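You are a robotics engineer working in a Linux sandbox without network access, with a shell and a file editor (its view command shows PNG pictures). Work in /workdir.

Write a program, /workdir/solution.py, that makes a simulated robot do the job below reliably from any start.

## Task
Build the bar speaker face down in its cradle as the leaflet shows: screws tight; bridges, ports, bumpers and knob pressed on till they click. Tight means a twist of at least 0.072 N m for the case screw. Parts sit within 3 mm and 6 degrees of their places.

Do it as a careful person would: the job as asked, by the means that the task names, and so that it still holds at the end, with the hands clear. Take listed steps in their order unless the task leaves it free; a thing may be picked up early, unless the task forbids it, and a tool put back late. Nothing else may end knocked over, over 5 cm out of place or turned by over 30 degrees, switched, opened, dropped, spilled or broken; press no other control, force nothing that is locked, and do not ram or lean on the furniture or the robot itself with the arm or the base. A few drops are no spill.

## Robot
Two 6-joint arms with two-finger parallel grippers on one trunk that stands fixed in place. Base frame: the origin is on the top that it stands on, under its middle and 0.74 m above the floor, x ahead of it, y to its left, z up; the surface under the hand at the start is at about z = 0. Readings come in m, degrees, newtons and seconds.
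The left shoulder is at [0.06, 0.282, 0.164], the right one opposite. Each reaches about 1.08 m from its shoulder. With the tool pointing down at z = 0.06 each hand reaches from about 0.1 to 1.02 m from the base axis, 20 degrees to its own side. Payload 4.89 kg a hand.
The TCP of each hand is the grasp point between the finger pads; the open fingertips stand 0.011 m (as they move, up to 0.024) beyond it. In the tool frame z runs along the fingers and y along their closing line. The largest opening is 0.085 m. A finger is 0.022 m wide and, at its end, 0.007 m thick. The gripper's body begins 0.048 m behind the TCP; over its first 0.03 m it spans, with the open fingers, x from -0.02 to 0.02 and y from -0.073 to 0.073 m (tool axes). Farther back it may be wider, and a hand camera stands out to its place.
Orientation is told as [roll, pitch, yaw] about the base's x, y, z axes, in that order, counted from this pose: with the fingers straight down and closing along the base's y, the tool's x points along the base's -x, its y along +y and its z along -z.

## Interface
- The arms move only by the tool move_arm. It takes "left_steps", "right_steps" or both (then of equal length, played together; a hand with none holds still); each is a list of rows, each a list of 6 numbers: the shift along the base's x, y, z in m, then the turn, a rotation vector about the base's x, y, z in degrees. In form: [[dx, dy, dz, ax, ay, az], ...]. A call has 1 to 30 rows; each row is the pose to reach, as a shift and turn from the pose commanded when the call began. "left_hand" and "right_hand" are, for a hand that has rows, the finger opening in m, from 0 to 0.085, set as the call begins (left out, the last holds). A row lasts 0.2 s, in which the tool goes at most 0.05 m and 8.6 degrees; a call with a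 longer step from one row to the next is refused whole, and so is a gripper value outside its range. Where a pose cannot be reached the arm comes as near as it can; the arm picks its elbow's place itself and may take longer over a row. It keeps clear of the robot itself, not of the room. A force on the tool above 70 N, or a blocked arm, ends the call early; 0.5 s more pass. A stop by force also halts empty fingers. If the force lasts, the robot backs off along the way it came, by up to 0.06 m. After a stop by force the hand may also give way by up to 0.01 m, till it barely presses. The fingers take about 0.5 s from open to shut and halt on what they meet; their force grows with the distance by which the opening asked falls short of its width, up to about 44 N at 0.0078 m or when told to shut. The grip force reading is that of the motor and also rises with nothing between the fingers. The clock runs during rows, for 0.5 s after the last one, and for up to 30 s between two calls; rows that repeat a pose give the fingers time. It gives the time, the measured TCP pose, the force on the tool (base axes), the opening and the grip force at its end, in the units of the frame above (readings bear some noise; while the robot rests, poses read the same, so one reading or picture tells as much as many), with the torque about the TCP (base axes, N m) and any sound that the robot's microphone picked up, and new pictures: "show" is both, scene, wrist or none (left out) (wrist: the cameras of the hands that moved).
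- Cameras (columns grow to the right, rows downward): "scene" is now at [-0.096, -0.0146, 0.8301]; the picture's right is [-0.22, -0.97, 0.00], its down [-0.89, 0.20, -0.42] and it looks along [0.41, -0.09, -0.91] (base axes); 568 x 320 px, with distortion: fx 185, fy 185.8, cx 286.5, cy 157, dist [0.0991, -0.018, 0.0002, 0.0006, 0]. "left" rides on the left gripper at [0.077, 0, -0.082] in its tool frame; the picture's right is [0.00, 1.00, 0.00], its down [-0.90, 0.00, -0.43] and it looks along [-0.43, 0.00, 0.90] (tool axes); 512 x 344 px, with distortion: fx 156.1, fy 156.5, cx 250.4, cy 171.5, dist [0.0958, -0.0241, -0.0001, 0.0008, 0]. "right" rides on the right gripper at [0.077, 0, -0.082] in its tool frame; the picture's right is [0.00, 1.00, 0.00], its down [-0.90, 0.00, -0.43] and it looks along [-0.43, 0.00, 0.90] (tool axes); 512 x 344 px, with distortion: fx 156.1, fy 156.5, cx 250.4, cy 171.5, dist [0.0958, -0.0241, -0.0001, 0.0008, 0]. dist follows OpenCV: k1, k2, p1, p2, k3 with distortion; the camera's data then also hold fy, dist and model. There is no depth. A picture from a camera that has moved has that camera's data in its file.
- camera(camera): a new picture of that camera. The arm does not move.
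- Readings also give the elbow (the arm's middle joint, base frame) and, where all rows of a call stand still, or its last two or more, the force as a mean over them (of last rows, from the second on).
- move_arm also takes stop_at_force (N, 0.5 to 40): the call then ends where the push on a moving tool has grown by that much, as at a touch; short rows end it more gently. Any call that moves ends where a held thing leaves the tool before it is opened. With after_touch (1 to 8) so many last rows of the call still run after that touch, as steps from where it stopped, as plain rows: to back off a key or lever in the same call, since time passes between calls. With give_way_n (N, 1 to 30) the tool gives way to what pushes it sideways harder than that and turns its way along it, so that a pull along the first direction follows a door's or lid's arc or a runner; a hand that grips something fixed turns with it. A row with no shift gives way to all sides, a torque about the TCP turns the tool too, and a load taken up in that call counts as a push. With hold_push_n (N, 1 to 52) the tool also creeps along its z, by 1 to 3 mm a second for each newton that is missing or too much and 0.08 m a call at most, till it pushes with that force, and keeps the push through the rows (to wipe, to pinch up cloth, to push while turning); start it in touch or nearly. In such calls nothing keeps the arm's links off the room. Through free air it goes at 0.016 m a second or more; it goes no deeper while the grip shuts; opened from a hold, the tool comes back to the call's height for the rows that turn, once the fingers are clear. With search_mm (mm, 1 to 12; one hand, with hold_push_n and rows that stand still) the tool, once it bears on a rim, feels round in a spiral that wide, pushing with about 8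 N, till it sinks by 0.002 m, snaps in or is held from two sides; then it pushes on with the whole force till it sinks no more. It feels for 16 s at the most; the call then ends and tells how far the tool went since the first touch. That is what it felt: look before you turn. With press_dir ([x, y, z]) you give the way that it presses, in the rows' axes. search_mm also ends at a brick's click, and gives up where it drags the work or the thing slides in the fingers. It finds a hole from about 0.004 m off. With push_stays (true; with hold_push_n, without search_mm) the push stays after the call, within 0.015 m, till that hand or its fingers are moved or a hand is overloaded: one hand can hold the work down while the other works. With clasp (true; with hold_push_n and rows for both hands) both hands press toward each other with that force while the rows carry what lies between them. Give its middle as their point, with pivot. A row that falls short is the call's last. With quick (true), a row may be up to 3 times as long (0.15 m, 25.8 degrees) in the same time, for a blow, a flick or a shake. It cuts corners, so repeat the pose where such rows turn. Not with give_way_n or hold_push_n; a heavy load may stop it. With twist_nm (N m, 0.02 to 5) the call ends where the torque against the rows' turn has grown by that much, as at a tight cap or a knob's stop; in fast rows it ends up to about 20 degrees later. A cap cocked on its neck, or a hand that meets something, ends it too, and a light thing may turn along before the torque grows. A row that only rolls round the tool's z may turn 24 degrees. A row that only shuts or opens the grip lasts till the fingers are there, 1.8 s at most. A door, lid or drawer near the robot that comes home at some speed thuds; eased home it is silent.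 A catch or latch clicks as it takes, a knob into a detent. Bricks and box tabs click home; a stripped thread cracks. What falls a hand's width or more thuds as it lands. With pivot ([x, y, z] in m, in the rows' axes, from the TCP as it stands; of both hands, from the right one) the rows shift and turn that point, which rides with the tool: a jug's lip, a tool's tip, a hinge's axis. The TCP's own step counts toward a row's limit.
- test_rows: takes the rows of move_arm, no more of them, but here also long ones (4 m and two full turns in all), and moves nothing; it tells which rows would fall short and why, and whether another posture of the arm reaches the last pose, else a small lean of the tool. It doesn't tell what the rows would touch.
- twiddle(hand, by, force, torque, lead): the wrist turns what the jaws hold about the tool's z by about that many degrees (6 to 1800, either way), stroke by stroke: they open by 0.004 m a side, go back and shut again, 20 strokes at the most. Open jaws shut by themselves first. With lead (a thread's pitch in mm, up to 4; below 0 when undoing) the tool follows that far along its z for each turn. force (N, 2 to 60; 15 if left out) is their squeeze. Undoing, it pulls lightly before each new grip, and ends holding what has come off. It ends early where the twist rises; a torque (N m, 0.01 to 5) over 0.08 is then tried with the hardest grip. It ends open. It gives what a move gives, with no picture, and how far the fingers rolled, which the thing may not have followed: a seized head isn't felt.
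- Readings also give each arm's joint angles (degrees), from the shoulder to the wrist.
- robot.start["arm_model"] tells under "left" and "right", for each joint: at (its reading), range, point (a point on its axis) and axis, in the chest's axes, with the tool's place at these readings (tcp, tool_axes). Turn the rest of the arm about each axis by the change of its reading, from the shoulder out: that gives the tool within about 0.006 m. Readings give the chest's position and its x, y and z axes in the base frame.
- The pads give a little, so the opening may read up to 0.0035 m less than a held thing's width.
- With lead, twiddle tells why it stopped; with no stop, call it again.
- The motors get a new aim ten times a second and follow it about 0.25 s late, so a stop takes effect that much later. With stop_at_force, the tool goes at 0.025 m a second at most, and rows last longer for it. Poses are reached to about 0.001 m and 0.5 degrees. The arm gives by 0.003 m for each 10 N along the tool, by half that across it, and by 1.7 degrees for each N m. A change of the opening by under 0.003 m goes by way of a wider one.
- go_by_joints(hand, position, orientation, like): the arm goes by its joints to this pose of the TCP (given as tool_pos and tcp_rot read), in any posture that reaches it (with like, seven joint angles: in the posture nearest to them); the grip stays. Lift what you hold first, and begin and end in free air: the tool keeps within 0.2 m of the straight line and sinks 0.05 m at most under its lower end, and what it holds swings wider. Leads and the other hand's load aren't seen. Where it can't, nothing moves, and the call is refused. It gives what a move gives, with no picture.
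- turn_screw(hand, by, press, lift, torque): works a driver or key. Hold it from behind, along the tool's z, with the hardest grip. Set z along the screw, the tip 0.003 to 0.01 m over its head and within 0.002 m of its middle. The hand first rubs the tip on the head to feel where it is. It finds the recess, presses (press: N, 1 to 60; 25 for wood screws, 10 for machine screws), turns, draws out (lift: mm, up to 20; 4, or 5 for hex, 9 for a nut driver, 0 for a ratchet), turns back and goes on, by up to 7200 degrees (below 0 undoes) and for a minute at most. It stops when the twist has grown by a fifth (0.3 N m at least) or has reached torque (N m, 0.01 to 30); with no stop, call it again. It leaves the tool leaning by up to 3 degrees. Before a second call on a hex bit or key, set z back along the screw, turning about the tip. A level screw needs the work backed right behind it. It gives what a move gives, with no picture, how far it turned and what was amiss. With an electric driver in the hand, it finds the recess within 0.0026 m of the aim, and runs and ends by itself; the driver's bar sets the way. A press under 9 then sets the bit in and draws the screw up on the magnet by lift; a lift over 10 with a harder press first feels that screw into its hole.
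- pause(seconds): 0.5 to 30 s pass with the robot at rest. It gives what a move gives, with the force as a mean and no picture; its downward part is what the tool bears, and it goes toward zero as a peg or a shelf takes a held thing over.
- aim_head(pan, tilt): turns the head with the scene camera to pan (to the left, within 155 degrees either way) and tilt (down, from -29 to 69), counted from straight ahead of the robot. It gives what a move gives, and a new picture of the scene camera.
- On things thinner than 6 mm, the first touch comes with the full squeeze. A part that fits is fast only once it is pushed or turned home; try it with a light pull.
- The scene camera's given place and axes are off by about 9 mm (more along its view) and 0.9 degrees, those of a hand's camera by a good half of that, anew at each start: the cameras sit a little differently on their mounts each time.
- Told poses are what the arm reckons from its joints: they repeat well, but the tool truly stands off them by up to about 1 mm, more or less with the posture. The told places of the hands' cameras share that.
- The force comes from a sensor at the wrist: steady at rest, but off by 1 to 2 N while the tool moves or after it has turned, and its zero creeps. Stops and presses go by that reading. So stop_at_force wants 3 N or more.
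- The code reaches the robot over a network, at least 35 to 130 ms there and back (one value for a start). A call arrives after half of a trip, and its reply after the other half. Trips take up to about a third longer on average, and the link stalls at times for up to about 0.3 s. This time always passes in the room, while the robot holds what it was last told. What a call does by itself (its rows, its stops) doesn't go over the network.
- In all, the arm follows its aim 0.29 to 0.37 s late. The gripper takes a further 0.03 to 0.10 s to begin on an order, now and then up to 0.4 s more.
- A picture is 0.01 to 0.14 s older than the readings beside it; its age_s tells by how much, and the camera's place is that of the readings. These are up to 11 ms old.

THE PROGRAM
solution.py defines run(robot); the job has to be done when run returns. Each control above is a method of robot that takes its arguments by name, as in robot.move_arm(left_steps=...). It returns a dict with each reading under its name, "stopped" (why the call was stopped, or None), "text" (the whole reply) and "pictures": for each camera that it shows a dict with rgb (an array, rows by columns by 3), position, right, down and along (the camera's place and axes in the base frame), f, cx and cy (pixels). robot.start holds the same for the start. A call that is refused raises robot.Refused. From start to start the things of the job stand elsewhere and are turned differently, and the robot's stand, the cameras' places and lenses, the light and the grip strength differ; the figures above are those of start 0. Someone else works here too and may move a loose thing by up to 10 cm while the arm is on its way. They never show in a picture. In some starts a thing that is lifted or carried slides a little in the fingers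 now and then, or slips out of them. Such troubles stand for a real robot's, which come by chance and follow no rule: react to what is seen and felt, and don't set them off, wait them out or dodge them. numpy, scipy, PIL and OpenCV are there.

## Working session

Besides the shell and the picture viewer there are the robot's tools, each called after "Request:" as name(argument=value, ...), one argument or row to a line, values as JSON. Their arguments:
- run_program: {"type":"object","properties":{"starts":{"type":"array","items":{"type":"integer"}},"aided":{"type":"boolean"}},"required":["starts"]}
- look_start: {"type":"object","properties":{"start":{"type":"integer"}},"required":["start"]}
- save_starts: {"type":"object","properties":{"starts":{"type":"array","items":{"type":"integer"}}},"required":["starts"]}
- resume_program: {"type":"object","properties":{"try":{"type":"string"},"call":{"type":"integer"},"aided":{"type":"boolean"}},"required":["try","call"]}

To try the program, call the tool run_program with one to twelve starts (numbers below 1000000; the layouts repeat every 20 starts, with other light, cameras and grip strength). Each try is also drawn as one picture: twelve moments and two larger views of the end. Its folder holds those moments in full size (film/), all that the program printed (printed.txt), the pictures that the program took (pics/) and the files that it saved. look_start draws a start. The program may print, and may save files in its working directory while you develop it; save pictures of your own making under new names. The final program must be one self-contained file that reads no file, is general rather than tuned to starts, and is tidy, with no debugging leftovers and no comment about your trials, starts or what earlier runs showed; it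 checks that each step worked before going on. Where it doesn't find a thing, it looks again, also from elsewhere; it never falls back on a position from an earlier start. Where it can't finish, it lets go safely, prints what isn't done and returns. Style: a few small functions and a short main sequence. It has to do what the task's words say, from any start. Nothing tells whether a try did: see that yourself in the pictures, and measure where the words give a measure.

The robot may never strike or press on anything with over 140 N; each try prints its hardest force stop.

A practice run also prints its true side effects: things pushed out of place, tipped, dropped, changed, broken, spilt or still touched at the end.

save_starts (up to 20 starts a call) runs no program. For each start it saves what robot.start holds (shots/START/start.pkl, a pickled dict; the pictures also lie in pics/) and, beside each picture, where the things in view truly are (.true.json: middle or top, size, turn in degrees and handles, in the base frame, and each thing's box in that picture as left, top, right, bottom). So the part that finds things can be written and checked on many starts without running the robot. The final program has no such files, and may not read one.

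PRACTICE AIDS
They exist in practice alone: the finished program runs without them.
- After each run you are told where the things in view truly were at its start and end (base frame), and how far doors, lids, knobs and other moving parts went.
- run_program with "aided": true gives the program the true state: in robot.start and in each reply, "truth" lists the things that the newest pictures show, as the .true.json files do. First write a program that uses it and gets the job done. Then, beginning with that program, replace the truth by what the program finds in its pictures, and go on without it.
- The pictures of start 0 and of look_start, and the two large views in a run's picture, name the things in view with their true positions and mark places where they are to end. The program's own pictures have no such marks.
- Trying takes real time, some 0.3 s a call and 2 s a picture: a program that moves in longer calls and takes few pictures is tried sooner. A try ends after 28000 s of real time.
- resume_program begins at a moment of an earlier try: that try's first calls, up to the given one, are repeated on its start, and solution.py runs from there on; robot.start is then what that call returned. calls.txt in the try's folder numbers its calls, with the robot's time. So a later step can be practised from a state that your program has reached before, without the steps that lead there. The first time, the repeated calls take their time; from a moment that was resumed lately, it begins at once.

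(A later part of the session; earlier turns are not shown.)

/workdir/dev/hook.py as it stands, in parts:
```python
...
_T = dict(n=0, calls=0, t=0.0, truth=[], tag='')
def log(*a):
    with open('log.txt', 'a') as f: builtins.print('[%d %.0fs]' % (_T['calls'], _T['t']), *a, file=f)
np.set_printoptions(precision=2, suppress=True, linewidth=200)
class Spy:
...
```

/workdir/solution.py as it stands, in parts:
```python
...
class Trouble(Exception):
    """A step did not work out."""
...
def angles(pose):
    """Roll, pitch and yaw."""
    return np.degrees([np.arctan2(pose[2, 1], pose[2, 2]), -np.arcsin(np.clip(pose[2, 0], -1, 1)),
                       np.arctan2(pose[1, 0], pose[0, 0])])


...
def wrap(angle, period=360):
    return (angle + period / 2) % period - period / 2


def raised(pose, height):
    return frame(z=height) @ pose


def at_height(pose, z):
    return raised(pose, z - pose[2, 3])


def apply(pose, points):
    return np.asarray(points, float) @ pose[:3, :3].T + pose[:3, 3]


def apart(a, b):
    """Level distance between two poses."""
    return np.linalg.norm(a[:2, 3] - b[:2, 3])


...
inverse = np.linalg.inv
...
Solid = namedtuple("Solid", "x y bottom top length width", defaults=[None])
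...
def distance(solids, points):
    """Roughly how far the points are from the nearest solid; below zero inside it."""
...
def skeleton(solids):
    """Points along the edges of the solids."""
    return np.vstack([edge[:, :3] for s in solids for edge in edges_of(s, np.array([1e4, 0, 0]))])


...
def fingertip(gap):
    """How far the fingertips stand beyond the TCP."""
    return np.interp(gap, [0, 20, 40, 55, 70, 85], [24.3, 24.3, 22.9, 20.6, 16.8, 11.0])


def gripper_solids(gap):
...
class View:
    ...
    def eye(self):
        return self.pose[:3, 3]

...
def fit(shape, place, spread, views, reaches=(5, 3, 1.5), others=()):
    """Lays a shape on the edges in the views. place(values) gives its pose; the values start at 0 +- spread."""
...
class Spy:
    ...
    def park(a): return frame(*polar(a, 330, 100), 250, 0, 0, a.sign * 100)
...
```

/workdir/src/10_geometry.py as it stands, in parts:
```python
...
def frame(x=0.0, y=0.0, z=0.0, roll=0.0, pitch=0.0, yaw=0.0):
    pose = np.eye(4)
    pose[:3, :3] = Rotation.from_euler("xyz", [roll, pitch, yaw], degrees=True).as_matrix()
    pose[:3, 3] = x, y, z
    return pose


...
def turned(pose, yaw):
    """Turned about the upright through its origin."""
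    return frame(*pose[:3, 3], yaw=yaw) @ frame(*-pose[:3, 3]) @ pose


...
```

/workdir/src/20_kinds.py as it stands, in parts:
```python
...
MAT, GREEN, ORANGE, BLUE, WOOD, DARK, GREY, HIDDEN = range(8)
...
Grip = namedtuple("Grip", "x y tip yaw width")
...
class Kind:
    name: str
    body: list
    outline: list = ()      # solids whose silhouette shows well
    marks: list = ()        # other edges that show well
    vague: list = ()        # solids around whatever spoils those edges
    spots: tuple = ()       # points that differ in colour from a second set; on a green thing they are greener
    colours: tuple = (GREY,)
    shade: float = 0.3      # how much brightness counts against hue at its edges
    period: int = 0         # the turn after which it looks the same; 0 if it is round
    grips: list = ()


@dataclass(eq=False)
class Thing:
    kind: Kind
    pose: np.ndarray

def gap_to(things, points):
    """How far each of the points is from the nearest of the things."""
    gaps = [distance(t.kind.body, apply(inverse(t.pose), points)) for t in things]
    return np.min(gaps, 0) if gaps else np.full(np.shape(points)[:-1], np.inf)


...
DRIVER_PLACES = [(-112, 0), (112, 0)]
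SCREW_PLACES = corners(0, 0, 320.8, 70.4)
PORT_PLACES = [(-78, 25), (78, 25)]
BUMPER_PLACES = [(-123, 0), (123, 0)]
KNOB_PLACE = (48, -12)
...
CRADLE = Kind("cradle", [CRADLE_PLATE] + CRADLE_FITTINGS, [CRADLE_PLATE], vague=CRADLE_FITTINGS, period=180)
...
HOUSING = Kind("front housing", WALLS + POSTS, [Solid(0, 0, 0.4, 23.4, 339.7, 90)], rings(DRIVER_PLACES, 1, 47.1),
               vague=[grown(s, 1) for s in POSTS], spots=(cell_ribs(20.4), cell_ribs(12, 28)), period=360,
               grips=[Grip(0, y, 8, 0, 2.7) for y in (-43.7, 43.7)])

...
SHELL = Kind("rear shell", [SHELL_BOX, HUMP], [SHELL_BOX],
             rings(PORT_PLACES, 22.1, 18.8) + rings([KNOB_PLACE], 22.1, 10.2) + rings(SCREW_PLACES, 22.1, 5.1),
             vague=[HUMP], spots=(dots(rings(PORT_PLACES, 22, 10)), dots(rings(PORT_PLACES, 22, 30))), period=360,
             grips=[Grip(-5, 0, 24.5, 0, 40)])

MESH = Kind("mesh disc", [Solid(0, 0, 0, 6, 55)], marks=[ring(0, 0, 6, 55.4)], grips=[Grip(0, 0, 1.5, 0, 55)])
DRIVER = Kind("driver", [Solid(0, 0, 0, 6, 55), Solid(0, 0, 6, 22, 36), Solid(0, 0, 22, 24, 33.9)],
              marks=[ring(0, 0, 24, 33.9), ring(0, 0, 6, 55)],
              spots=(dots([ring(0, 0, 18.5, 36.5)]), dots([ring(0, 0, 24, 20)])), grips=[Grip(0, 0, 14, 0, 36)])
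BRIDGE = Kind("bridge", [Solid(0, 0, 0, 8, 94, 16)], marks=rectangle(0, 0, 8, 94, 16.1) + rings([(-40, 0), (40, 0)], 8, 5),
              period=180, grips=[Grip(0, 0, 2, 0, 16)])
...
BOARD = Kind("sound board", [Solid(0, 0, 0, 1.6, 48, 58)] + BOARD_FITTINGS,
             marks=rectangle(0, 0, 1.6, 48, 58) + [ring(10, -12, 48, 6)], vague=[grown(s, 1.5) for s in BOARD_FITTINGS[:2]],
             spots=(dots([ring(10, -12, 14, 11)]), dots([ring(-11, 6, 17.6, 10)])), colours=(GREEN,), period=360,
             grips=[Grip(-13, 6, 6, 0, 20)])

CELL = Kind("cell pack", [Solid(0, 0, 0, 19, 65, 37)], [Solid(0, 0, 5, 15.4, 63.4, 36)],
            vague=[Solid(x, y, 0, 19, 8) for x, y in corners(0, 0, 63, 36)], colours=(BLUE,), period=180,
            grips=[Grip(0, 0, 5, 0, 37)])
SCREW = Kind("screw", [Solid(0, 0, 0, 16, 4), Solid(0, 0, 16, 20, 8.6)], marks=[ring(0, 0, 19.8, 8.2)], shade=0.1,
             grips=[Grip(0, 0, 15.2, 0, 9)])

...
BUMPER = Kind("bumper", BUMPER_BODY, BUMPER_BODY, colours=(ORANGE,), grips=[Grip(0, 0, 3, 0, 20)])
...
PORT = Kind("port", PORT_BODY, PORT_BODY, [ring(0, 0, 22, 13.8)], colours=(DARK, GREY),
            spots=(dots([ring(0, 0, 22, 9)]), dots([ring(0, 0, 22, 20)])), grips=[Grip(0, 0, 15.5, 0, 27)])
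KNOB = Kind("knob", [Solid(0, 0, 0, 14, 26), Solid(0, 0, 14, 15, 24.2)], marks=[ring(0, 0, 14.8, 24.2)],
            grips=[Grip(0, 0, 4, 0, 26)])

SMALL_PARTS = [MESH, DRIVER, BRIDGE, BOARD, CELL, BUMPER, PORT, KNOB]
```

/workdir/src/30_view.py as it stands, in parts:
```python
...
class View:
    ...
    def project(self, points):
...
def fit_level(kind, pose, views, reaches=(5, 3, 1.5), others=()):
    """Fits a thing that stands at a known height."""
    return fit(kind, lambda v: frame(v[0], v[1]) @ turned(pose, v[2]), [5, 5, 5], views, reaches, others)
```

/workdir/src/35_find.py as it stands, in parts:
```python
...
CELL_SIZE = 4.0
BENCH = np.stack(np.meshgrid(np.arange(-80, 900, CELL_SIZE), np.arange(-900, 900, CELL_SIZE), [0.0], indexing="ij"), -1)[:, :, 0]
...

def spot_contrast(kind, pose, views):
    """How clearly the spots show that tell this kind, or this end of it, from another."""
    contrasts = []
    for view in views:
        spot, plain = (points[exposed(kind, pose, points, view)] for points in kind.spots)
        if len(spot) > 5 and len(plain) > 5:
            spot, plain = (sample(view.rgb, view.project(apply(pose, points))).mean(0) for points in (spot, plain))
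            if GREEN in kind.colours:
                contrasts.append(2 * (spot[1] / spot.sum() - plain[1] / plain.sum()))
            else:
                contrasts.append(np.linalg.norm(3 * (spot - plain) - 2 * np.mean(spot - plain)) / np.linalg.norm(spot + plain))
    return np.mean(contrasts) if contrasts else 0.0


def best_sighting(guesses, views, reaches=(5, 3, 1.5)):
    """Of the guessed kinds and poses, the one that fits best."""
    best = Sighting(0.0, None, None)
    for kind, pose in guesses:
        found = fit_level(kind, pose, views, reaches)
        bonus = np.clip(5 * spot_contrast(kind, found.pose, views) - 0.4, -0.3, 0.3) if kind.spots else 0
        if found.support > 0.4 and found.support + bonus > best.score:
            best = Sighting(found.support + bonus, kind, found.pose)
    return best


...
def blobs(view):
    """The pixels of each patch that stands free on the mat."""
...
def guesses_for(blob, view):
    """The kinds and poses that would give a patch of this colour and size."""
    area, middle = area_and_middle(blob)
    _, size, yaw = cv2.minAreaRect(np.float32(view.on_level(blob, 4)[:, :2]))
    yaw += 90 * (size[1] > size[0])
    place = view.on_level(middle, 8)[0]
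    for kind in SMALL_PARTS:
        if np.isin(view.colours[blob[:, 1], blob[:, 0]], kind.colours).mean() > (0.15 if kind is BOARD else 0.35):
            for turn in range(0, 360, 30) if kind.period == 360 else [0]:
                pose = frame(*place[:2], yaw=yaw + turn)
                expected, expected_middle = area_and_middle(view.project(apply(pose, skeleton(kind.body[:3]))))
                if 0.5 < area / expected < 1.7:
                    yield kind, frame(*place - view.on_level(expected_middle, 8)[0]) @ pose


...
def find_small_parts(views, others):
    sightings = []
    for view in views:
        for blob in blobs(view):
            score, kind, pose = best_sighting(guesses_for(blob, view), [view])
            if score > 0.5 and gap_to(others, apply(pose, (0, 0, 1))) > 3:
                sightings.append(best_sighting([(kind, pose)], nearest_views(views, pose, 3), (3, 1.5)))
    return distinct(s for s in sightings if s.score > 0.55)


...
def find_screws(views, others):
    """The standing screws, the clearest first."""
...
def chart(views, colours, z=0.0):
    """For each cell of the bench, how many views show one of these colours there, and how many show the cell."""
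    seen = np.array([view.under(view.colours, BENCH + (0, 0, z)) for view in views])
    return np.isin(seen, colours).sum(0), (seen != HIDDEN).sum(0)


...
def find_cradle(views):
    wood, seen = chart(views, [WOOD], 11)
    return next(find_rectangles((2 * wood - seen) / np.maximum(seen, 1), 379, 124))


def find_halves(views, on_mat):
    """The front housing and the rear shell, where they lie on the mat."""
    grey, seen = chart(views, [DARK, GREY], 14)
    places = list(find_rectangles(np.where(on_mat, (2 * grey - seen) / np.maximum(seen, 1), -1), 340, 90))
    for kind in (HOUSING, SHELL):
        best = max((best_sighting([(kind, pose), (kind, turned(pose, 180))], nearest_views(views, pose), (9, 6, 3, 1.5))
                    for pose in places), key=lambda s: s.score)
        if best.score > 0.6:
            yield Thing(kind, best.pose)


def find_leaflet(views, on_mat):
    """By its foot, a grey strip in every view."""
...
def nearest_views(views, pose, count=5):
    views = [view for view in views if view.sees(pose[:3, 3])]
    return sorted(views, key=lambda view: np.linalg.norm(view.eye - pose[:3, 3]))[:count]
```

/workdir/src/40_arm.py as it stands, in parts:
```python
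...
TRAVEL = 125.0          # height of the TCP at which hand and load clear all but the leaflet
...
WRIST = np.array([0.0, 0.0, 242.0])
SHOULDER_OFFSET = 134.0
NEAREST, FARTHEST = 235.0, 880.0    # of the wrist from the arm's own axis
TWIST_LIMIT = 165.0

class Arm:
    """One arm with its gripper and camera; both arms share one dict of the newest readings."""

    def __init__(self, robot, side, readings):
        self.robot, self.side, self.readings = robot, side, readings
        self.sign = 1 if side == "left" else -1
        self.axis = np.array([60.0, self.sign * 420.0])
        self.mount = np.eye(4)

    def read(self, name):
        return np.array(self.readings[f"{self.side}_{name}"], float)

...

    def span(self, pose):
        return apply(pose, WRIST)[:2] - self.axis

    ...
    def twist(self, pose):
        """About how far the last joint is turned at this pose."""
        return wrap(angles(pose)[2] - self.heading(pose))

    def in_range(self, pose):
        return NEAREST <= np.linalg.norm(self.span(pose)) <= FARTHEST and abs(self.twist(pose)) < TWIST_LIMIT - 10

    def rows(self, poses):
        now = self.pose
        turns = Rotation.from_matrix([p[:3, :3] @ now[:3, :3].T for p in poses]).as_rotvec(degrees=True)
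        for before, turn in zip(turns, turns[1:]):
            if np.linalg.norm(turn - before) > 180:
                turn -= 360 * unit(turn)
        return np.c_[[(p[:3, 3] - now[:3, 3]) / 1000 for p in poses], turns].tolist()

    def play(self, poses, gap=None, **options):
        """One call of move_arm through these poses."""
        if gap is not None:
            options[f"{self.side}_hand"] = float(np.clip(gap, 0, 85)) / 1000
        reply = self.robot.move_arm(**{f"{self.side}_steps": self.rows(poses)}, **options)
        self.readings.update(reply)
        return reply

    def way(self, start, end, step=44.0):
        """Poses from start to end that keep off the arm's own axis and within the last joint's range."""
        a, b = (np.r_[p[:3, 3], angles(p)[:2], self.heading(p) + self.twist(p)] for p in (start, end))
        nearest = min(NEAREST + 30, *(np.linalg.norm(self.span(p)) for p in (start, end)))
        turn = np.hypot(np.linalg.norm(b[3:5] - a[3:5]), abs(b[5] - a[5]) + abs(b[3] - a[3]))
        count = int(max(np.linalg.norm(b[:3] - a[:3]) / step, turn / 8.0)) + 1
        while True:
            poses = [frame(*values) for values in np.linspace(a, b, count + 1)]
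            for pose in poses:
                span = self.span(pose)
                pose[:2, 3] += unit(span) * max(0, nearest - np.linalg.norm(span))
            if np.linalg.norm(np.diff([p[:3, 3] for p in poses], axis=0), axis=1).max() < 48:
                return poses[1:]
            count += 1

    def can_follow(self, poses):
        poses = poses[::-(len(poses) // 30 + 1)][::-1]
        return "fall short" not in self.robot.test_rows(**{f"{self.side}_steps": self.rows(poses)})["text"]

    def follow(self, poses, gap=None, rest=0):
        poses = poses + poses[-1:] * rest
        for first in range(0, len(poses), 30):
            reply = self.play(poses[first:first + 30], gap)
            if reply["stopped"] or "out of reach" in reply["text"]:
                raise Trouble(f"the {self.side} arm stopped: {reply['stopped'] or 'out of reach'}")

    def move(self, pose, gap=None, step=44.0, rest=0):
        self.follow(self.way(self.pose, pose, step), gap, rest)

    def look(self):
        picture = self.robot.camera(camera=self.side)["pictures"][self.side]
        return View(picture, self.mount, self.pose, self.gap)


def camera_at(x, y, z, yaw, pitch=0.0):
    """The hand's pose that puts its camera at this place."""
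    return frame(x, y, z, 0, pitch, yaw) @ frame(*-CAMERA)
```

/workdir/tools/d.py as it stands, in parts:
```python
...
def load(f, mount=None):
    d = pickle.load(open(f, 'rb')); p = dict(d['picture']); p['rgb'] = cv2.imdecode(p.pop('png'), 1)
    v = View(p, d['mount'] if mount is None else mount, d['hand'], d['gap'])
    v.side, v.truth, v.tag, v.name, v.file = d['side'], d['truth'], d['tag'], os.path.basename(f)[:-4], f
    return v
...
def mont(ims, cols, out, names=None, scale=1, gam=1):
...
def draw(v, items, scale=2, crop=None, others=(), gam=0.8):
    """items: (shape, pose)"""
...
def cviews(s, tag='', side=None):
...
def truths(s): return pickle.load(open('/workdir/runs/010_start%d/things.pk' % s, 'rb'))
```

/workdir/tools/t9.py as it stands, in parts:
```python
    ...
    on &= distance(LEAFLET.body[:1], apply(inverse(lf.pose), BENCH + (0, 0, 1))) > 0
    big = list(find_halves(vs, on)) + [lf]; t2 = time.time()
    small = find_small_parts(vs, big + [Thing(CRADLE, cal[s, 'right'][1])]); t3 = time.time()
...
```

View /workdir/v/a.png

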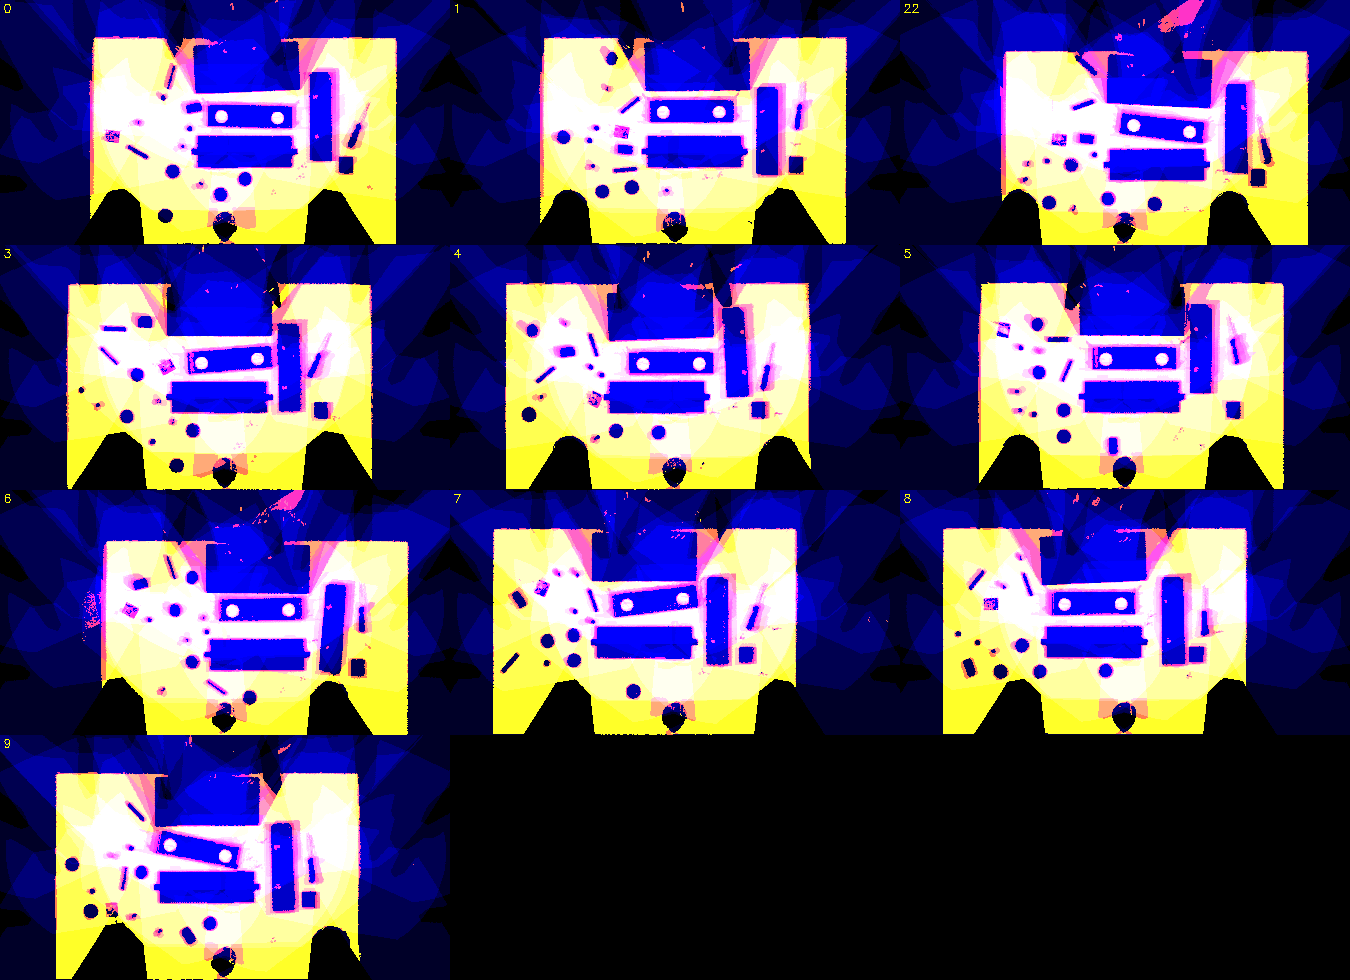

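```bash
cd /workdir/tools && cat > t11.py <<'EOF'
from d import *
ims=[];N=[]
for s,k,p in [(22,MESH,frame(106,64)),(22,MESH,frame(91,297)),(1,MESH,frame(132,285)),(9,BOARD,None)]:
    if p is None:
        t=[t for t in truths(s) if t['name']=='sound board'][0]
        p=frame(t['centre'][0]*1000,t['centre'][1]*1000,yaw=t['yaw'])
    for v in nearest_views(cviews(s,'first|leaflet|survey'),p,3):
        f=fit_level(k,p,[v]); r=['%.2f'%(f.support)]
        for b in blobs(v):
            if np.linalg.norm(b.mean(0)-v.project(p[:3,3]))<15:
                g=list(guesses_for(b,v)); sg=best_sighting(g,[v]); r.append('%d %.2f %s'%(len(g),sg.score,sg.kind and sg.kind.name))
        ims.append(draw(v,[(k,f.pose)],3,(p[:3,3]+(0,0,5),35))); N.append('%d '%s+' '.join(r))
        pal=np.array([(120,160,120),(0,255,0),(255,128,0),(0,0,255),(200,160,90),(0,0,0),(200,200,200),(255,0,255)],np.float32)
        v2=load(v.file); v2.pose=v.pose; v2.rgb=pal[v.colours]; ims.append(draw(v2,[],3,(p[:3,3]+(0,0,5),35))); N.append('')
mont(ims,6,'a',N)
EOF
python t11.py
```

```text
(no output)
```

View /workdir/v/a.png

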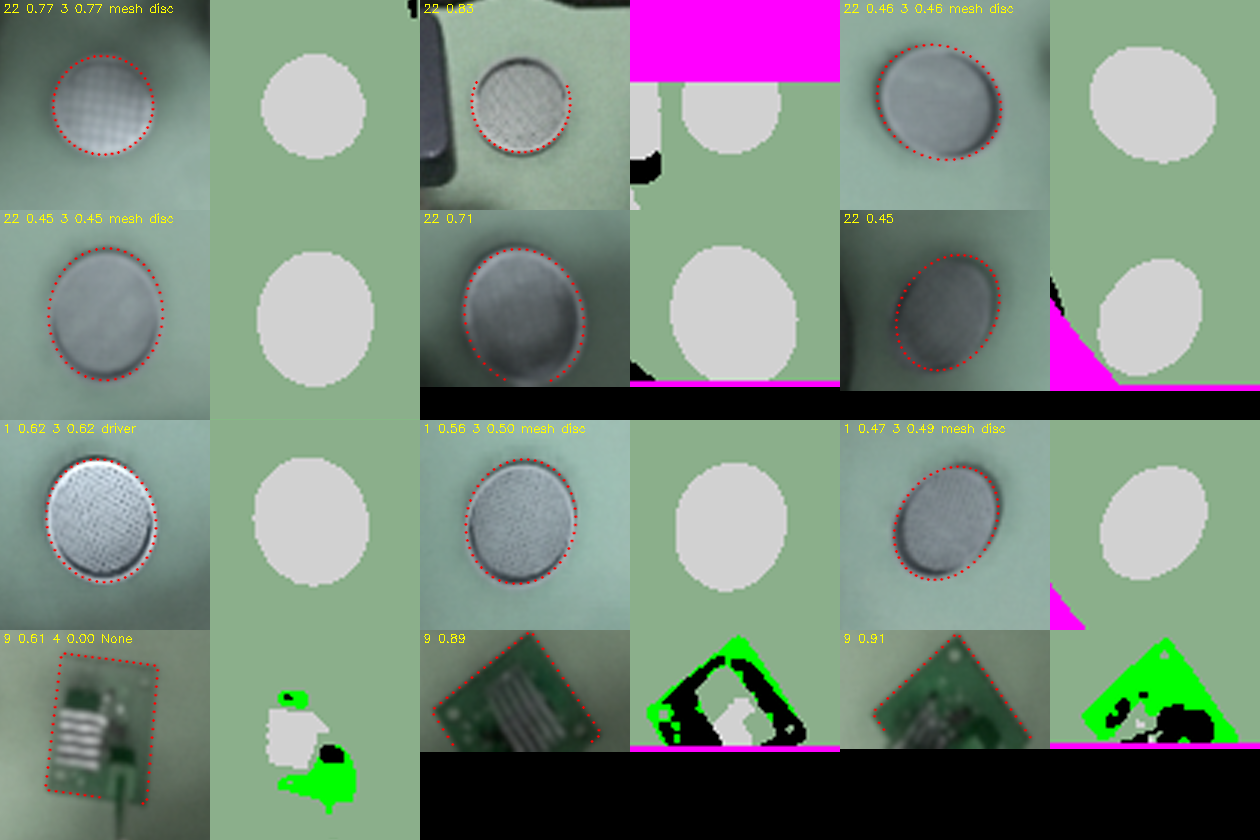

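```bash
cd /workdir && python - <<'EOF'
p='src/35_find.py'; s=open(p).read()
s=s.replace("if found.support > 0.4 and","if found.support > 0.3 and").replace("if score > 0.5 and gap_to","if score > 0.35 and gap_to").replace("if s.score > 0.55)","if s.score > 0.4)")
s=s.replace("if 0.5 < area / expected < 1.7:","if (0.3 if kind is BOARD else 0.5) < area / expected < 1.7:")
open(p,'w').write(s)
EOF
cd tools && python t9.py; grep -h -i "twiddle\|sound\|click\|thud" ../runs/00[5-7]*/log.txt ../runs/00[5-7]*/printed.txt | cut -c1-600 | head -12
```

```text
0 cradle err 5 [ -76. -684.] [744. 536.] [1.27 1.22 2.05 0.36] ['off leaflet 3.6 0', 'EXTRA screw [ 393. -279.] 0.000', 'EXTRA screw [ 469. -570.] 0.000']
1 cradle err 6 [ -76. -684.] [744. 532.] [1.26 1.23 2.37 0.29] []
22 cradle err 9 [ -80. -732.] [692. 476.] [1.24 1.   1.71 0.29] ['MISS bridge [629. 149.]']
3 cradle err 10 [ -80. -588.] [740. 628.] [1.09 1.24 2.11 0.29] ['EXTRA screw [ 487. -390.] 0.000', 'EXTRA screw [ 506. -398.] 0.000']
4 cradle err 5 [ -76. -536.] [740. 672.] [1.26 1.26 2.25 0.36] ['EXTRA screw [  43. -124.] 0.000', 'EXTRA screw [ 94. 498.] 0.000']
5 cradle err 2 [ -76. -636.] [744. 580.] [1.35 1.25 1.96 0.36] ['MISS driver [380. 404.]', 'MISS driver [378. 431.]', 'EXTRA screw [ 541. -426.] 0.000']
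6 cradle err 10 [ -80. -732.] [692. 472.] [1.26 1.25 2.22 0.36] ['EXTRA screw [ 506. -546.] 0.000', 'EXTRA screw [ 145. -427.] 0.000', 'EXTRA screw [ 490. -546.] 0.000']
7 cradle err 1 [ -80. -484.] [740. 724.] [1.02 0.98 1.68 0.46] ['EXTRA screw [149. 446.] 0.000']
8 cradle err 2 [ -76. -484.] [740. 724.] [1.11 1.23 1.58 0.78] []
9 cradle err 8 [ -80. -536.] [740. 672.] [1.28 1.22 1.55 0.91] ['MISS sound board [200. 450.]', 'EXTRA screw [167. 435.] 0.000']
```

```bash
cd /workdir && python - <<'EOF'
p='src/20_kinds.py'; s=open(p).read()
s=s.replace("""    grips: list = ()

""","""    grips: list = ()

    @cached_property
    def points(self):
        return skeleton(self.body)

""",1)
s=s.replace("grips=[Grip(0, y, 8, 0, 2.7) for y in (-43.7, 43.7)])","grips=[Grip(0, y, 8, yaw, 2.7) for y in (-43.7, 43.7) for yaw in (0, 180)])")
s=s.replace("grips=[Grip(-5, 0, 24.5, 0, 40)])","grips=[Grip(-5, 0, 24.5, yaw, 40) for yaw in (0, 180)])")
s=s.replace("grips=[Grip(-13, 6, 6, 0, 20)])","grips=[Grip(-13, 6, 6, yaw, 20) for yaw in (0, 180)])")
s=s.replace("grips=[Grip(0, 0, 15.2, 0, 9)])","grips=[Grip(0, 0, 9, 0, 9)])")
s=s.replace("SMALL_PARTS = [",'''TRUNK = Thing(Kind("trunk", [Solid(0, 0, 0, 400, 90)] + [Solid(60, y, 0, 400, 150) for y in (-420, 420)]), np.eye(4))

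SMALL_PARTS = [''')
open(p,'w').write(s)

p='src/40_arm.py'; s=open(p).read()
s=s.replace("NEAREST, FARTHEST = 235.0, 880.0","NEAREST, FARTHEST = 258.0, 880.0")
s=s.replace("NEAREST + 30,","NEAREST + 15,")
s=s.replace('''    def look(self):
''','''    def touch(self, pose, step=2.0, force=4):
        """Feels its way to the pose; tells whether it met something."""
        return bool(self.play(self.way(self.pose, pose, step), stop_at_force=force)["stopped"])

    def grip(self, gap):
        self.play([self.pose] * 2, gap)

    def press(self, force, **options):
        """Pushes down where the hand stands; tells what was felt and heard."""
        return self.play([self.pose] * 4, hold_push_n=force, press_dir=[0, 0, -1], **options)["text"]

    def look(self):
''')
s=s.replace('''    def span(self, pose):''','''    def around(self, radius, bearing):
        """A place seen from the arm's own axis; the bearing counts from straight ahead outward."""
        return self.axis + radius * np.array([np.cos(np.radians(bearing)), self.sign * np.sin(np.radians(bearing))])

    def span(self, pose):''')
s=s.replace('''    def rows(self, poses):''','''    def bulk(self, pose):
        """Points on the hand and on the joints of the wrist."""
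        joints = frame(*apply(pose, WRIST), yaw=self.heading(pose)) @ frame(-120, self.sign * SHOULDER_OFFSET / 2)
        return np.vstack([apply(pose, HAND_POINTS), apply(joints, WRIST_POINTS)])

    def rows(self, poses):''')
s=s.replace('''class Arm:''','''def hand_solids(gap):
    wrist = [Solid(0, 0, z, z + 36, 84 if z < 180 else 120) for z in range(80, 290, 35)]
    return gripper_solids(gap) + [Solid(-65, 0, 66, 115, 70, 46)] + wrist


HAND_POINTS = skeleton(hand_solids(70))[::2]
WRIST_POINTS = skeleton([Solid(0, 0, -55, 55, 110, 250)])


class Arm:''')
open(p,'w').write(s)
EOF
cat > src/50_bench.py <<'EOF'
# ---------------------------------------------------------------- the bench

class Bench:
    """What is known of the bench and of the things on it."""

    def __init__(self):
        self.built, self.loose, self.tall = [], [], []
        self.wall = np.inf
        self.on_mat = None
        self.bare = np.zeros(BENCH.shape[:2], bool)

    def find_bounds(self, views):
        """The mat, the wall behind it and the leaflet on it."""
        bare, seen = chart(views, [MAT])
        mat = BENCH[cv2.morphologyEx(np.uint8(2 * bare > seen), cv2.MORPH_OPEN, np.ones((7, 7))) > 0]
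        on_mat = np.all((BENCH >= mat.min(0)) & (BENCH <= mat.max(0)), -1)
        leaflet = find_leaflet(views, on_mat)
        if not leaflet:
            raise Trouble("the leaflet was not found")
        self.tall, self.wall = [leaflet], mat[:, 0].max()
        self.on_mat = on_mat & (gap_to(self.tall, BENCH + (0, 0, 1)) > 0)

    def take_in(self, views):
        """Notes the loose parts that the views show."""
        self.bare |= chart(views, [MAT])[0] > 0
        wanted = [kind for kind in (HOUSING, SHELL) if all(t.kind is not kind for t in self.built + self.loose)]
        if wanted:
            self.loose += find_halves(views, wanted, self.on_mat)
        large = self.tall + self.built + [t for t in self.loose if t.kind in (HOUSING, SHELL)]
        self.note(find_small_parts(views, large))
        self.note(find_screws(views, large + [t for t in self.loose if t.kind in SMALL_PARTS]))

    def note(self, found):
        found = [t for t in found if self.on_mat[cell_of(t.pose)]]
        self.loose = found + [t for t in self.loose if all(apart(t.pose, new.pose) > 16 for new in found)]

    def obstacles(self, pose):
        """Points on all that stands near this place, known or not."""
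        things = self.built + self.loose
        unknown = BENCH[self.on_mat & ~self.bare & (np.linalg.norm(BENCH - pose[:3, 3], axis=-1) < 120)]
        unknown = unknown[gap_to(things, unknown + (0, 0, 1)) > 16]
        points = np.vstack([apply(t.pose, t.kind.points) for t in things] + [unknown + (0, 0, z) for z in (10, 30)])
        return points[np.linalg.norm(points - pose[:3, 3], axis=1) < 160]

    def room(self, points):
        """How far these points keep off the wall and the leaflet."""
        return min(self.wall - points[:, 0].max(), gap_to(self.tall, points).min())

    def free_places(self, near):
        """Places with bare mat all around, the roomy and near ones first."""
        free = self.on_mat & self.bare & (gap_to(self.loose + self.built[:1], BENCH + (0, 0, 1)) > 0)
        room = cv2.distanceTransform(np.uint8(free), cv2.DIST_L2, 5)[::6, ::6] * CELL_SIZE
        places, room = BENCH[::6, ::6][room > 40], room[room > 40]
        return places[np.argsort(np.linalg.norm(places - near, axis=1) - 8 * np.minimum(room, 65))]


EOF
python - <<'EOF'
p='/workdir/src/35_find.py'; s=open(p).read()
s=s.replace("def find_halves(views, on_mat):","def find_halves(views, kinds, on_mat):").replace("    for kind in (HOUSING, SHELL):\n        best = max","    for kind in kinds:\n        best = max")
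s=s.replace('''def spot_contrast''','''def cell_of(pose):
    return tuple(np.clip((pose[:2, 3] - BENCH[0, 0, :2]) // CELL_SIZE, 0, np.array(BENCH.shape[:2]) - 1).astype(int))


def spot_contrast''')
open(p,'w').write(s)
p='/workdir/tools/t9.py'; s=open(p).read()
s=s.replace("find_halves(vs, on)","find_halves(vs, (HOUSING, SHELL), on)")
open(p,'w').write(s)
EOF
cat > src/60_worker.py <<'EOF'
# ---------------------------------------------------------------- getting about

# Where the camera goes to look over the bench: distance and bearing from the arm's axis, height and pitch.
FIRST_SURVEY = [(300, -85, 260, 20), (290, -38, 260, 20), (290, 10, 260, 20), (290, 58, 260, 20),
                (400, 25, 280, 0), (370, -5, 280, -5), (410, -32, 280, 0)]
CLOSER_SURVEY = [(400, -75, 220, 5), (220, -105, 220, 30), (220, -60, 220, 30), (220, -15, 220, 30), (220, 35, 220, 30),
                 (340, 40, 220, 10), (470, 15, 230, 5), (540, 0, 240, 5), (540, -16, 240, 5), (560, -30, 240, 5),
                 (400, -15, 220, 10), (480, -50, 230, 5)]


class Worker:
    """The robot at the bench: one arm works while the other is parked."""

    def __init__(self, robot):
        readings = dict(robot.start)
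        self.arms = [Arm(robot, side, readings) for side in ("right", "left")]
        self.arm = None
        self.load = None        # what the hand holds, with its pose in the hand's frame
        self.bench = Bench()

    def has_room(self, pose):
        if self.load:
            points = apply(pose @ self.load.pose, self.load.kind.points)
            if min(self.bench.room(points), gap_to([TRUNK], points).min()) < 8:
                return False
        return self.bench.room(self.arm.bulk(pose)) > 12

    def routes(self, goal):
        """Ways over the things to the goal: straight, then by places with room to turn."""
        arm = self.arm
        start, end = (at_height(p, max(p[2, 3], TRAVEL)) for p in (arm.pose, goal))
        places = [t.pose[:2, 3] for t in self.bench.built[:1]] + [arm.around(350, 0)]
        detours = [[frame(*xy, max(start[2, 3], end[2, 3]), *angles(p)) for p in (start, end)] for xy in places]
        drawn_back = [frame(min(0, places[0][0] + 40 - p[0, 3])) @ p for p in (start, end)]
        for detour in [[], drawn_back] + detours:
            stops = [arm.pose, start, *detour, end, goal]
            yield [pose for a, b in zip(stops, stops[1:]) for pose in arm.way(a, b)]

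    def travel(self, goal, gap=None, then=()):
        """Goes to the goal if it and the poses after it can be reached; tells whether it did."""
        if all(self.arm.in_range(p) and self.has_room(p) for p in [goal, *then]):
            for route in self.routes(goal):
                if all(apart(p, route[0]) < 1 and p[2, 3] < TRAVEL or self.has_room(p) for p in route) \
                        and self.arm.can_follow(route + list(then)):
                    self.arm.follow(route, gap, rest=1)
                    return True
        return False

    def use(self, arm):
        if arm is not self.arm:
            if self.arm:
                if not self.travel(frame(*self.arm.around(350, 0), 200)):
                    raise Trouble(f"the {self.arm.side} arm finds no way back")
                self.arm.park()
            self.arm = arm
            if arm:
                arm.move(frame(*arm.around(350, 0), 200))

    def look_from(self, poses):
        return [self.arm.look() for pose in poses if self.travel(pose, 85)]

    def survey(self, stations):
        arm = self.arm
        return self.look_from(camera_at(*arm.around(radius, bearing), z, arm.sign * bearing, pitch)
                              for radius, bearing, z, pitch in stations)

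    def calibrate(self):
        """Finds the cradle, and how the camera really sits on the hand by looking at the cradle from all sides."""
        arm = self.arm
        views = self.look_from([camera_at(280, 0, 330, 0, 15)])
        cradle = find_cradle(views)
        x, y = cradle[:2, 3]
        ahead = self.look_from([camera_at(x - 10, y, 250, 0, -20)])
        near = x, y + arm.sign * 127
        heading = arm.heading(frame(*near))
        yaws = heading + np.clip(np.sort(wrap(np.arange(45, 360, 90) - heading)), -150, 150)
        views += self.look_from([frame(x, y - arm.sign * 100, TRAVEL, yaw=-arm.sign * 90)] + [frame(*near, 150, yaw=a) for a in yaws])
        for yaw in yaws[::-1]:
            arm.move(frame(*near, 75, yaw=yaw), rest=1)
            views.append(arm.look())

        def place(values):
            arm.mount = frame(*values[:6])
            for view in views + ahead:
                view.pose = view.told @ arm.mount
            return cradle @ frame(*values[6:8], yaw=values[8])

        found = fit(CRADLE, place, [6, 6, 6, 0.6, 0.6, 0.6, 10, 10, 2], views, (16, 12, 8, 5, 3, 1.5, 1.5))
        log("calibrated", arm.side, found.values, found.support)
        if found.support < 0.6:
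            raise Trouble("the cradle was not found")
        self.bench.built = [Thing(CRADLE, turned(found.pose, 180 * (found.pose[0, 1] < 0)))]
        return views[:1] + ahead

    def get_ready(self):
        for arm in self.arms:
            arm.move(at_height(arm.pose, max(310, arm.pose[2, 3])))
            arm.move(frame(*arm.around(350, 0), 310))
            arm.park()
        views = []
        for arm in self.arms:
            self.use(arm)
            views += self.calibrate() + self.survey(FIRST_SURVEY)
        self.bench.find_bounds(views)
        self.bench.take_in(views)

    def look_around(self, pose):
        """Looks for what has left this place."""
        arm = self.arm
        x, y = pose[:2, 3] - arm.axis
        bearing, radius = arm.sign * np.degrees(np.arctan2(y, x)), np.hypot(x, y)
        pitch = np.interp(radius, [200, 500], [30, 0])
        self.bench.take_in(self.survey([(max(220, 0.8 * radius), bearing + side * 10, 240, pitch) for side in (-1, 1)]) or [arm.look()])

    def find(self, kind):
        """A loose part of this kind; looks over the bench again if none is known."""
        arms = sorted(self.arms, key=lambda arm: arm is not self.arm)
        for stations, arm in [*itertools.product((CLOSER_SURVEY, FIRST_SURVEY), arms), (None, None)]:
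            for thing in self.bench.loose:
                if thing.kind is kind:
                    return thing
            if stations:
                log("survey for", kind.name, arm.side)
                self.use(arm)
                self.bench.take_in(self.survey(stations))
        raise Trouble(f"no {kind.name} was found")


EOF
cat > src/70_handling.py <<'EOF'
# ---------------------------------------------------------------- picking up and setting down

SPARE = 14.0        # how much wider than a part the fingers open

Hold = namedtuple("Hold", "cost arm grip turn lean")


def hand_on(grip, lean):
    """The hand's pose in the part's frame; a leaning hand grips with the lower corners of its pads."""
    corner = np.sign(lean)
    return frame(grip.x, grip.y, grip.tip, yaw=grip.yaw) @ frame(2 * corner, pitch=lean) @ frame(-11 * corner, 0, fingertip(grip.width))


def crowding(pose, gap, obstacles):
    """A cost for coming close to other things."""
    clearance = distance(hand_solids(gap)[:6], apply(inverse(pose), obstacles)).min(initial=99)
    return 2 * max(0, 5 - clearance) + 50 * (clearance < 1)


def holds_for(worker, thing, targets):
    """The ways to grip a part so that it can be set on one of the targets, the best first."""
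    kind, obstacles, holds = thing.kind, worker.bench.obstacles(thing.pose), []
    for arm, grip, lean in itertools.product(worker.arms, kind.grips, (0, 20, 32, 45, -18)):
        hand, detour = hand_on(grip, lean), lean != 0 and kind is not SCREW
        if detour or any(arm.in_range(target @ hand) for target in targets):
            for turn in range(0, 360, kind.period or 15):
                pose = turned(thing.pose, turn) @ hand
                if arm.in_range(pose):
                    cost = 20 * detour + abs(lean) / 8 + 10 * (arm is not worker.arm) + abs(arm.twist(pose)) / 90 \
                        + np.linalg.norm(arm.span(pose)) / 150 + crowding(pose, grip.width + SPARE, obstacles)
                    holds.append(Hold(cost, arm, grip, turn, lean))
    return sorted(holds, key=lambda hold: hold.cost)


def approach(worker, thing, targets):
    """Brings a hand over the part; gives the hold that it is set for."""
    holds = holds_for(worker, thing, targets)
    for arm in dict.fromkeys(hold.arm for hold in holds):
        worker.use(arm)
        for hold in holds:
            pose = turned(thing.pose, hold.turn) @ hand_on(hold.grip, hold.lean)
            if hold.arm is arm and worker.travel(at_height(pose @ frame(z=70), TRAVEL), min(85, hold.grip.width + 50),
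                                                 then=[raised(pose, 40), pose]):
                thing.pose = turned(thing.pose, hold.turn)
                log("hold", thing.kind.name, thing.pose[:2, 3], arm.side, "cost %.1f" % hold.cost, angles(pose), "rank", holds.index(hold))
                return hold
    raise Trouble(f"the {thing.kind.name} is out of reach")


def still_there(worker, thing):
    """Looks at a part again and notes its exact place; forgets it if it has gone."""
    view = worker.arm.look()
    worker.bench.bare |= chart([view], [MAT])[0] > 0
    found = fit_level(thing.kind, thing.pose, [view])
    log("seen", thing.kind.name, found.values, "sup %.2f" % found.support, found.count)
    if found.support < 0.3 or apart(found.pose, thing.pose) > 7:
        worker.bench.loose.remove(thing)
        worker.look_around(thing.pose)
        raise Trouble(f"the {thing.kind.name} is not where it was")
    thing.pose = found.pose


def pick_up(worker, thing, targets):
    hold = approach(worker, thing, targets)
    arm, hand, width = worker.arm, hand_on(hold.grip, hold.lean), hold.grip.width
    still_there(worker, thing)
    arm.move(raised(thing.pose @ hand, 45), rest=1)
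    still_there(worker, thing)
    arm.grip(width + SPARE)
    if arm.touch(raised(thing.pose @ hand, 6), 4.5) or arm.touch(thing.pose @ hand, 3):
        raise Trouble(f"the fingers met something on the way to the {thing.kind.name}")
    arm.grip(width - 9)
    log("gripped", arm.gap, (inverse(thing.pose @ hand) @ arm.pose)[:3, 3], angles(inverse(thing.pose @ hand) @ arm.pose))
    if not max(0.6, width - 4.5) < arm.gap < width + 1.5:
        arm.grip(width + SPARE)
        raise Trouble(f"the {thing.kind.name} was missed")
    x, _, z = (inverse(arm.pose) @ thing.pose @ hand)[:3, 3]
    worker.load = Thing(thing.kind, frame(x, 0, z) @ inverse(hand))
    worker.bench.loose.remove(thing)
    worker.bench.bare |= gap_to([thing], BENCH + (0, 0, 1)) < (45 if thing.kind is HOUSING else 16)
    log("in hand", in_hand(worker, arm.look(), hold))
    return hold


def in_hand(worker, view, hold):
    load, pads = worker.load, frame(z=5 - fingertip(hold.grip.width))
    found = fit(load.kind, lambda v: view.hand @ pads @ frame(v[0], v[1], v[2], 0, v[3], v[4]) @ inverse(pads) @ load.pose, [2, 1, 2, 4, 1], [view])
    return found.values, round(found.support, 2), found.count


def carry(worker, targets, hold):
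    """Brings the load over the handiest of the targets; tells which."""
    arm, hand = worker.arm, inverse(worker.load.pose)
    obstacles = worker.bench.obstacles(targets[0])
    costs = [crowding(t @ hand, hold.grip.width + 8, obstacles) + abs(arm.twist(t @ hand)) / 90 for t in targets]
    for index in np.argsort(costs):
        if worker.travel(raised(targets[index] @ hand, 42), then=[targets[index] @ hand]):
            return index
    return None


def let_go(worker, hold):
    arm = worker.arm
    thing = Thing(worker.load.kind, arm.pose @ worker.load.pose)
    arm.grip(hold.grip.width + 8)
    worker.load = None
    arm.move(raised(arm.pose, 45), step=25, rest=1)
    return thing


def set_aside(worker, hold):
    """Sets the load on a free place where an upright hand can grip it."""
    arm, cradle = worker.arm, worker.bench.built[0].pose
    for place in worker.bench.free_places(np.r_[arm.around(400, -30), 0]):
        targets = [frame(*place, yaw=yaw) for yaw in range(0, 360, 45)]
        if np.linalg.norm(place[:2] - arm.axis) > NEAREST + 40 and place[0] < cradle[0, 3] + 140:
            index = carry(worker, targets, hold)
            if index is not None:
                goal = targets[index] @ inverse(worker.load.pose)
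                arm.touch(raised(goal, 5), 4.5)
                arm.touch(raised(goal, -4), 1.5)
                thing = let_go(worker, hold)
                log("set aside", thing.pose[:3, 3])
                worker.bench.loose.insert(0, Thing(thing.kind, frame(*thing.pose[:2, 3], yaw=angles(thing.pose)[2])))
                return
    raise Trouble("there is no free place on the mat")


def fetch(worker, kind, targets):
    """Takes a part of this kind in a hold that suits its seat."""
    while True:
        hold = pick_up(worker, worker.find(kind), targets)
        if hold.lean == 0 or kind is SCREW:
            return hold
        set_aside(worker, hold)


EOF
cat > dev/e9.py <<'EOF'

Seat = namedtuple("Seat", "kind host x y z entry")
STEPS = [Seat(HOUSING, CRADLE, 0, 0, 11.3, 24)] + [Seat(k, HOUSING, *xy, z, e) for k, z, e in ((MESH, 2.5, 13), (DRIVER, 8.5, 8), (BRIDGE, 33.5, 7)) for xy in DRIVER_PLACES] + [
    Seat(BOARD, HOUSING, 38, 0, 9, 6), Seat(CELL, HOUSING, -30, 0, 2.5, 9), Seat(SHELL, HOUSING, 0, 0, 23.4, 35)] + [
    Seat(SCREW, SHELL, *xy, 15.5, 7) for xy in SCREW_PLACES] + [Seat(BUMPER, SHELL, *xy, 22.3, 9) for xy in BUMPER_PLACES] + [
    Seat(PORT, SHELL, *xy, 8.3, 14) for xy in PORT_PLACES] + [Seat(KNOB, SHELL, *KNOB_PLACE, 23.3, 11)]

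def install(worker, seat):
    host = next(t for t in worker.bench.built if t.kind is seat.host)
    places = [frame(seat.x, seat.y, seat.z, yaw=yaw) for yaw in range(0, 360, 45 if seat.kind is SCREW else seat.kind.period or 180)]
    hold = fetch(worker, seat.kind, [host.pose @ p for p in places])
    arm = worker.arm
    place = places[carry(worker, [host.pose @ p for p in places], hold)]
    view = arm.look()
    log('at seat', arm.gap, in_hand(worker, view, hold))
    others = [Thing(seat.kind, view.hand @ worker.load.pose)] + [t for t in worker.bench.built if t is not host]
    found = fit_level(host.kind, host.pose, [view], others=others)
    log('host', found.values, found.support, found.count, angles(arm.pose))
    host.pose = found.pose
    goal = host.pose @ place @ inverse(worker.load.pose)
    off = lambda: (arm.pose[:3, 3] - goal[:3, 3], angles(inverse(goal) @ arm.pose))
    arm.touch(raised(goal, seat.entry + 3), 4.5); log('above', *off())
    met = arm.touch(raised(goal, 0 if seat.kind is SCREW else -5)); log('touch', met, *off())
    arm.look()
    if seat.kind in (BRIDGE, BUMPER, PORT, KNOB):
        for f in (8, 16, 28, 45):
            t = arm.press(f); log('press', f, *off(), 'click' in t)
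    elif seat.kind is not SCREW:
        t = arm.press(6); log('press', *off(), 'click' in t)
    if off()[0][2] > 1.5:
        t = arm.press(15, search_mm=3); log('search', *off(), 'click' in t)
    let_go(worker, hold)
    worker.bench.built.append(Thing(seat.kind, host.pose @ place))
    view = arm.look()
    found = fit_level(seat.kind, host.pose @ place, [view], others=worker.bench.built[:-1])
    log('placed', found.values, found.support, found.count)
    if seat.kind is SCREW:
        top = host.pose[2, 3] + 22.3
        p = frame(*(host.pose @ place)[:2, 3], top + 24.3)
        p = turned(p, arm.heading(p))
        worker.travel(raised(p, 25), 0); arm.look()
        arm.touch(raised(p, 0)); log('head height', arm.pose[2, 3] - p[2, 3])
        h = arm.pose[2, 3] - p[2, 3]
        arm.move(raised(p, h + 5)); arm.grip(18); arm.touch(raised(p, h - 3.2))
        for i in range(3):
            r = arm.robot.twiddle(hand=arm.side, by=1800, force=20, torque=0.11, lead=0.7); arm.readings.update(r)
            log('twiddle', arm.pose[:3, 3] - p[:3, 3], r['stopped'])
            if 'twist' in r['text'] and 'ros' in r['text'] or r['stopped']: break
        arm.move(raised(p, 25), 0); arm.look()
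        arm.touch(raised(p, 0)); log('head height', arm.pose[2, 3] - p[2, 3])

def run(robot):
    import os
    start = int(os.getcwd().split('start')[-1])
    worker = Worker(Spy(robot))
    worker.get_ready()
    log([(t.kind.name, t.pose[:2, 3].round()) for t in worker.bench.loose])
    order = {0: [0, 1, 3, 5], 1: [0, 7, 8, 9, 18], 2: [0, 9, 14, 16], 3: [0, 9, 10]}[start % 4]
    for seat in [STEPS[i] for i in order]:
        for attempt in range(3):
            log('=====', seat.kind.name, attempt)
            try:
                install(worker, seat); break
            except Trouble as e:
                log('TROUBLE', e)
                if worker.load:
                    worker.load = None; worker.arm.look(); worker.arm.grip(85)
                worker.arm.move(at_height(worker.arm.pose, max(TRAVEL, worker.arm.pose[2, 3])))
    worker.use(None)
EOF
cat > build.sh <<'EOF'
#!/bin/bash
# build.sh dev/eX.py : development build;  build.sh : final build
cd /workdir
if [ -n "$1" ]; then cat src/[1-9]*.py dev/hook.py $1 > solution.py; else cat src/[1-9]*.py | grep -v '^ *log(' > solution.py; fi
python -c "import solution"; wc -l solution.py
EOF
chmod +x build.sh; ./build.sh dev/e9.py
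```

```text
1195 solution.py
```

```bash
cd /workdir && python - <<'EOF'
p='src/40_arm.py'; s=open(p).read()
s=s.replace('''    def touch(self''','''    def park(self):
        self.move(frame(*self.around(330, 100), 250, yaw=self.sign * 100))

    def touch(self''')
open(p,'w').write(s)
p='dev/hook.py'; s=open(p).read()
s=s.replace("'[%d %.0fs]' % (_T['calls'], _T['t'])","'[%d %.0fs]' % (_T['calls'], _T['t'])")
s=s.replace("*a, file=f)","*[round(float(x), 2) if isinstance(x, float) else x for x in a], file=f)")
s=s.replace("np.set_printoptions(precision=2, suppress=True, linewidth=200)","np.set_printoptions(precision=2, suppress=True, linewidth=200, legacy='1.25')")
open(p,'w').write(s)
EOF
./build.sh dev/e9.py; python -m pyflakes solution.py 2>&1 | head
```

```text
1198 solution.py
python3.13: No module named pyflakes
```

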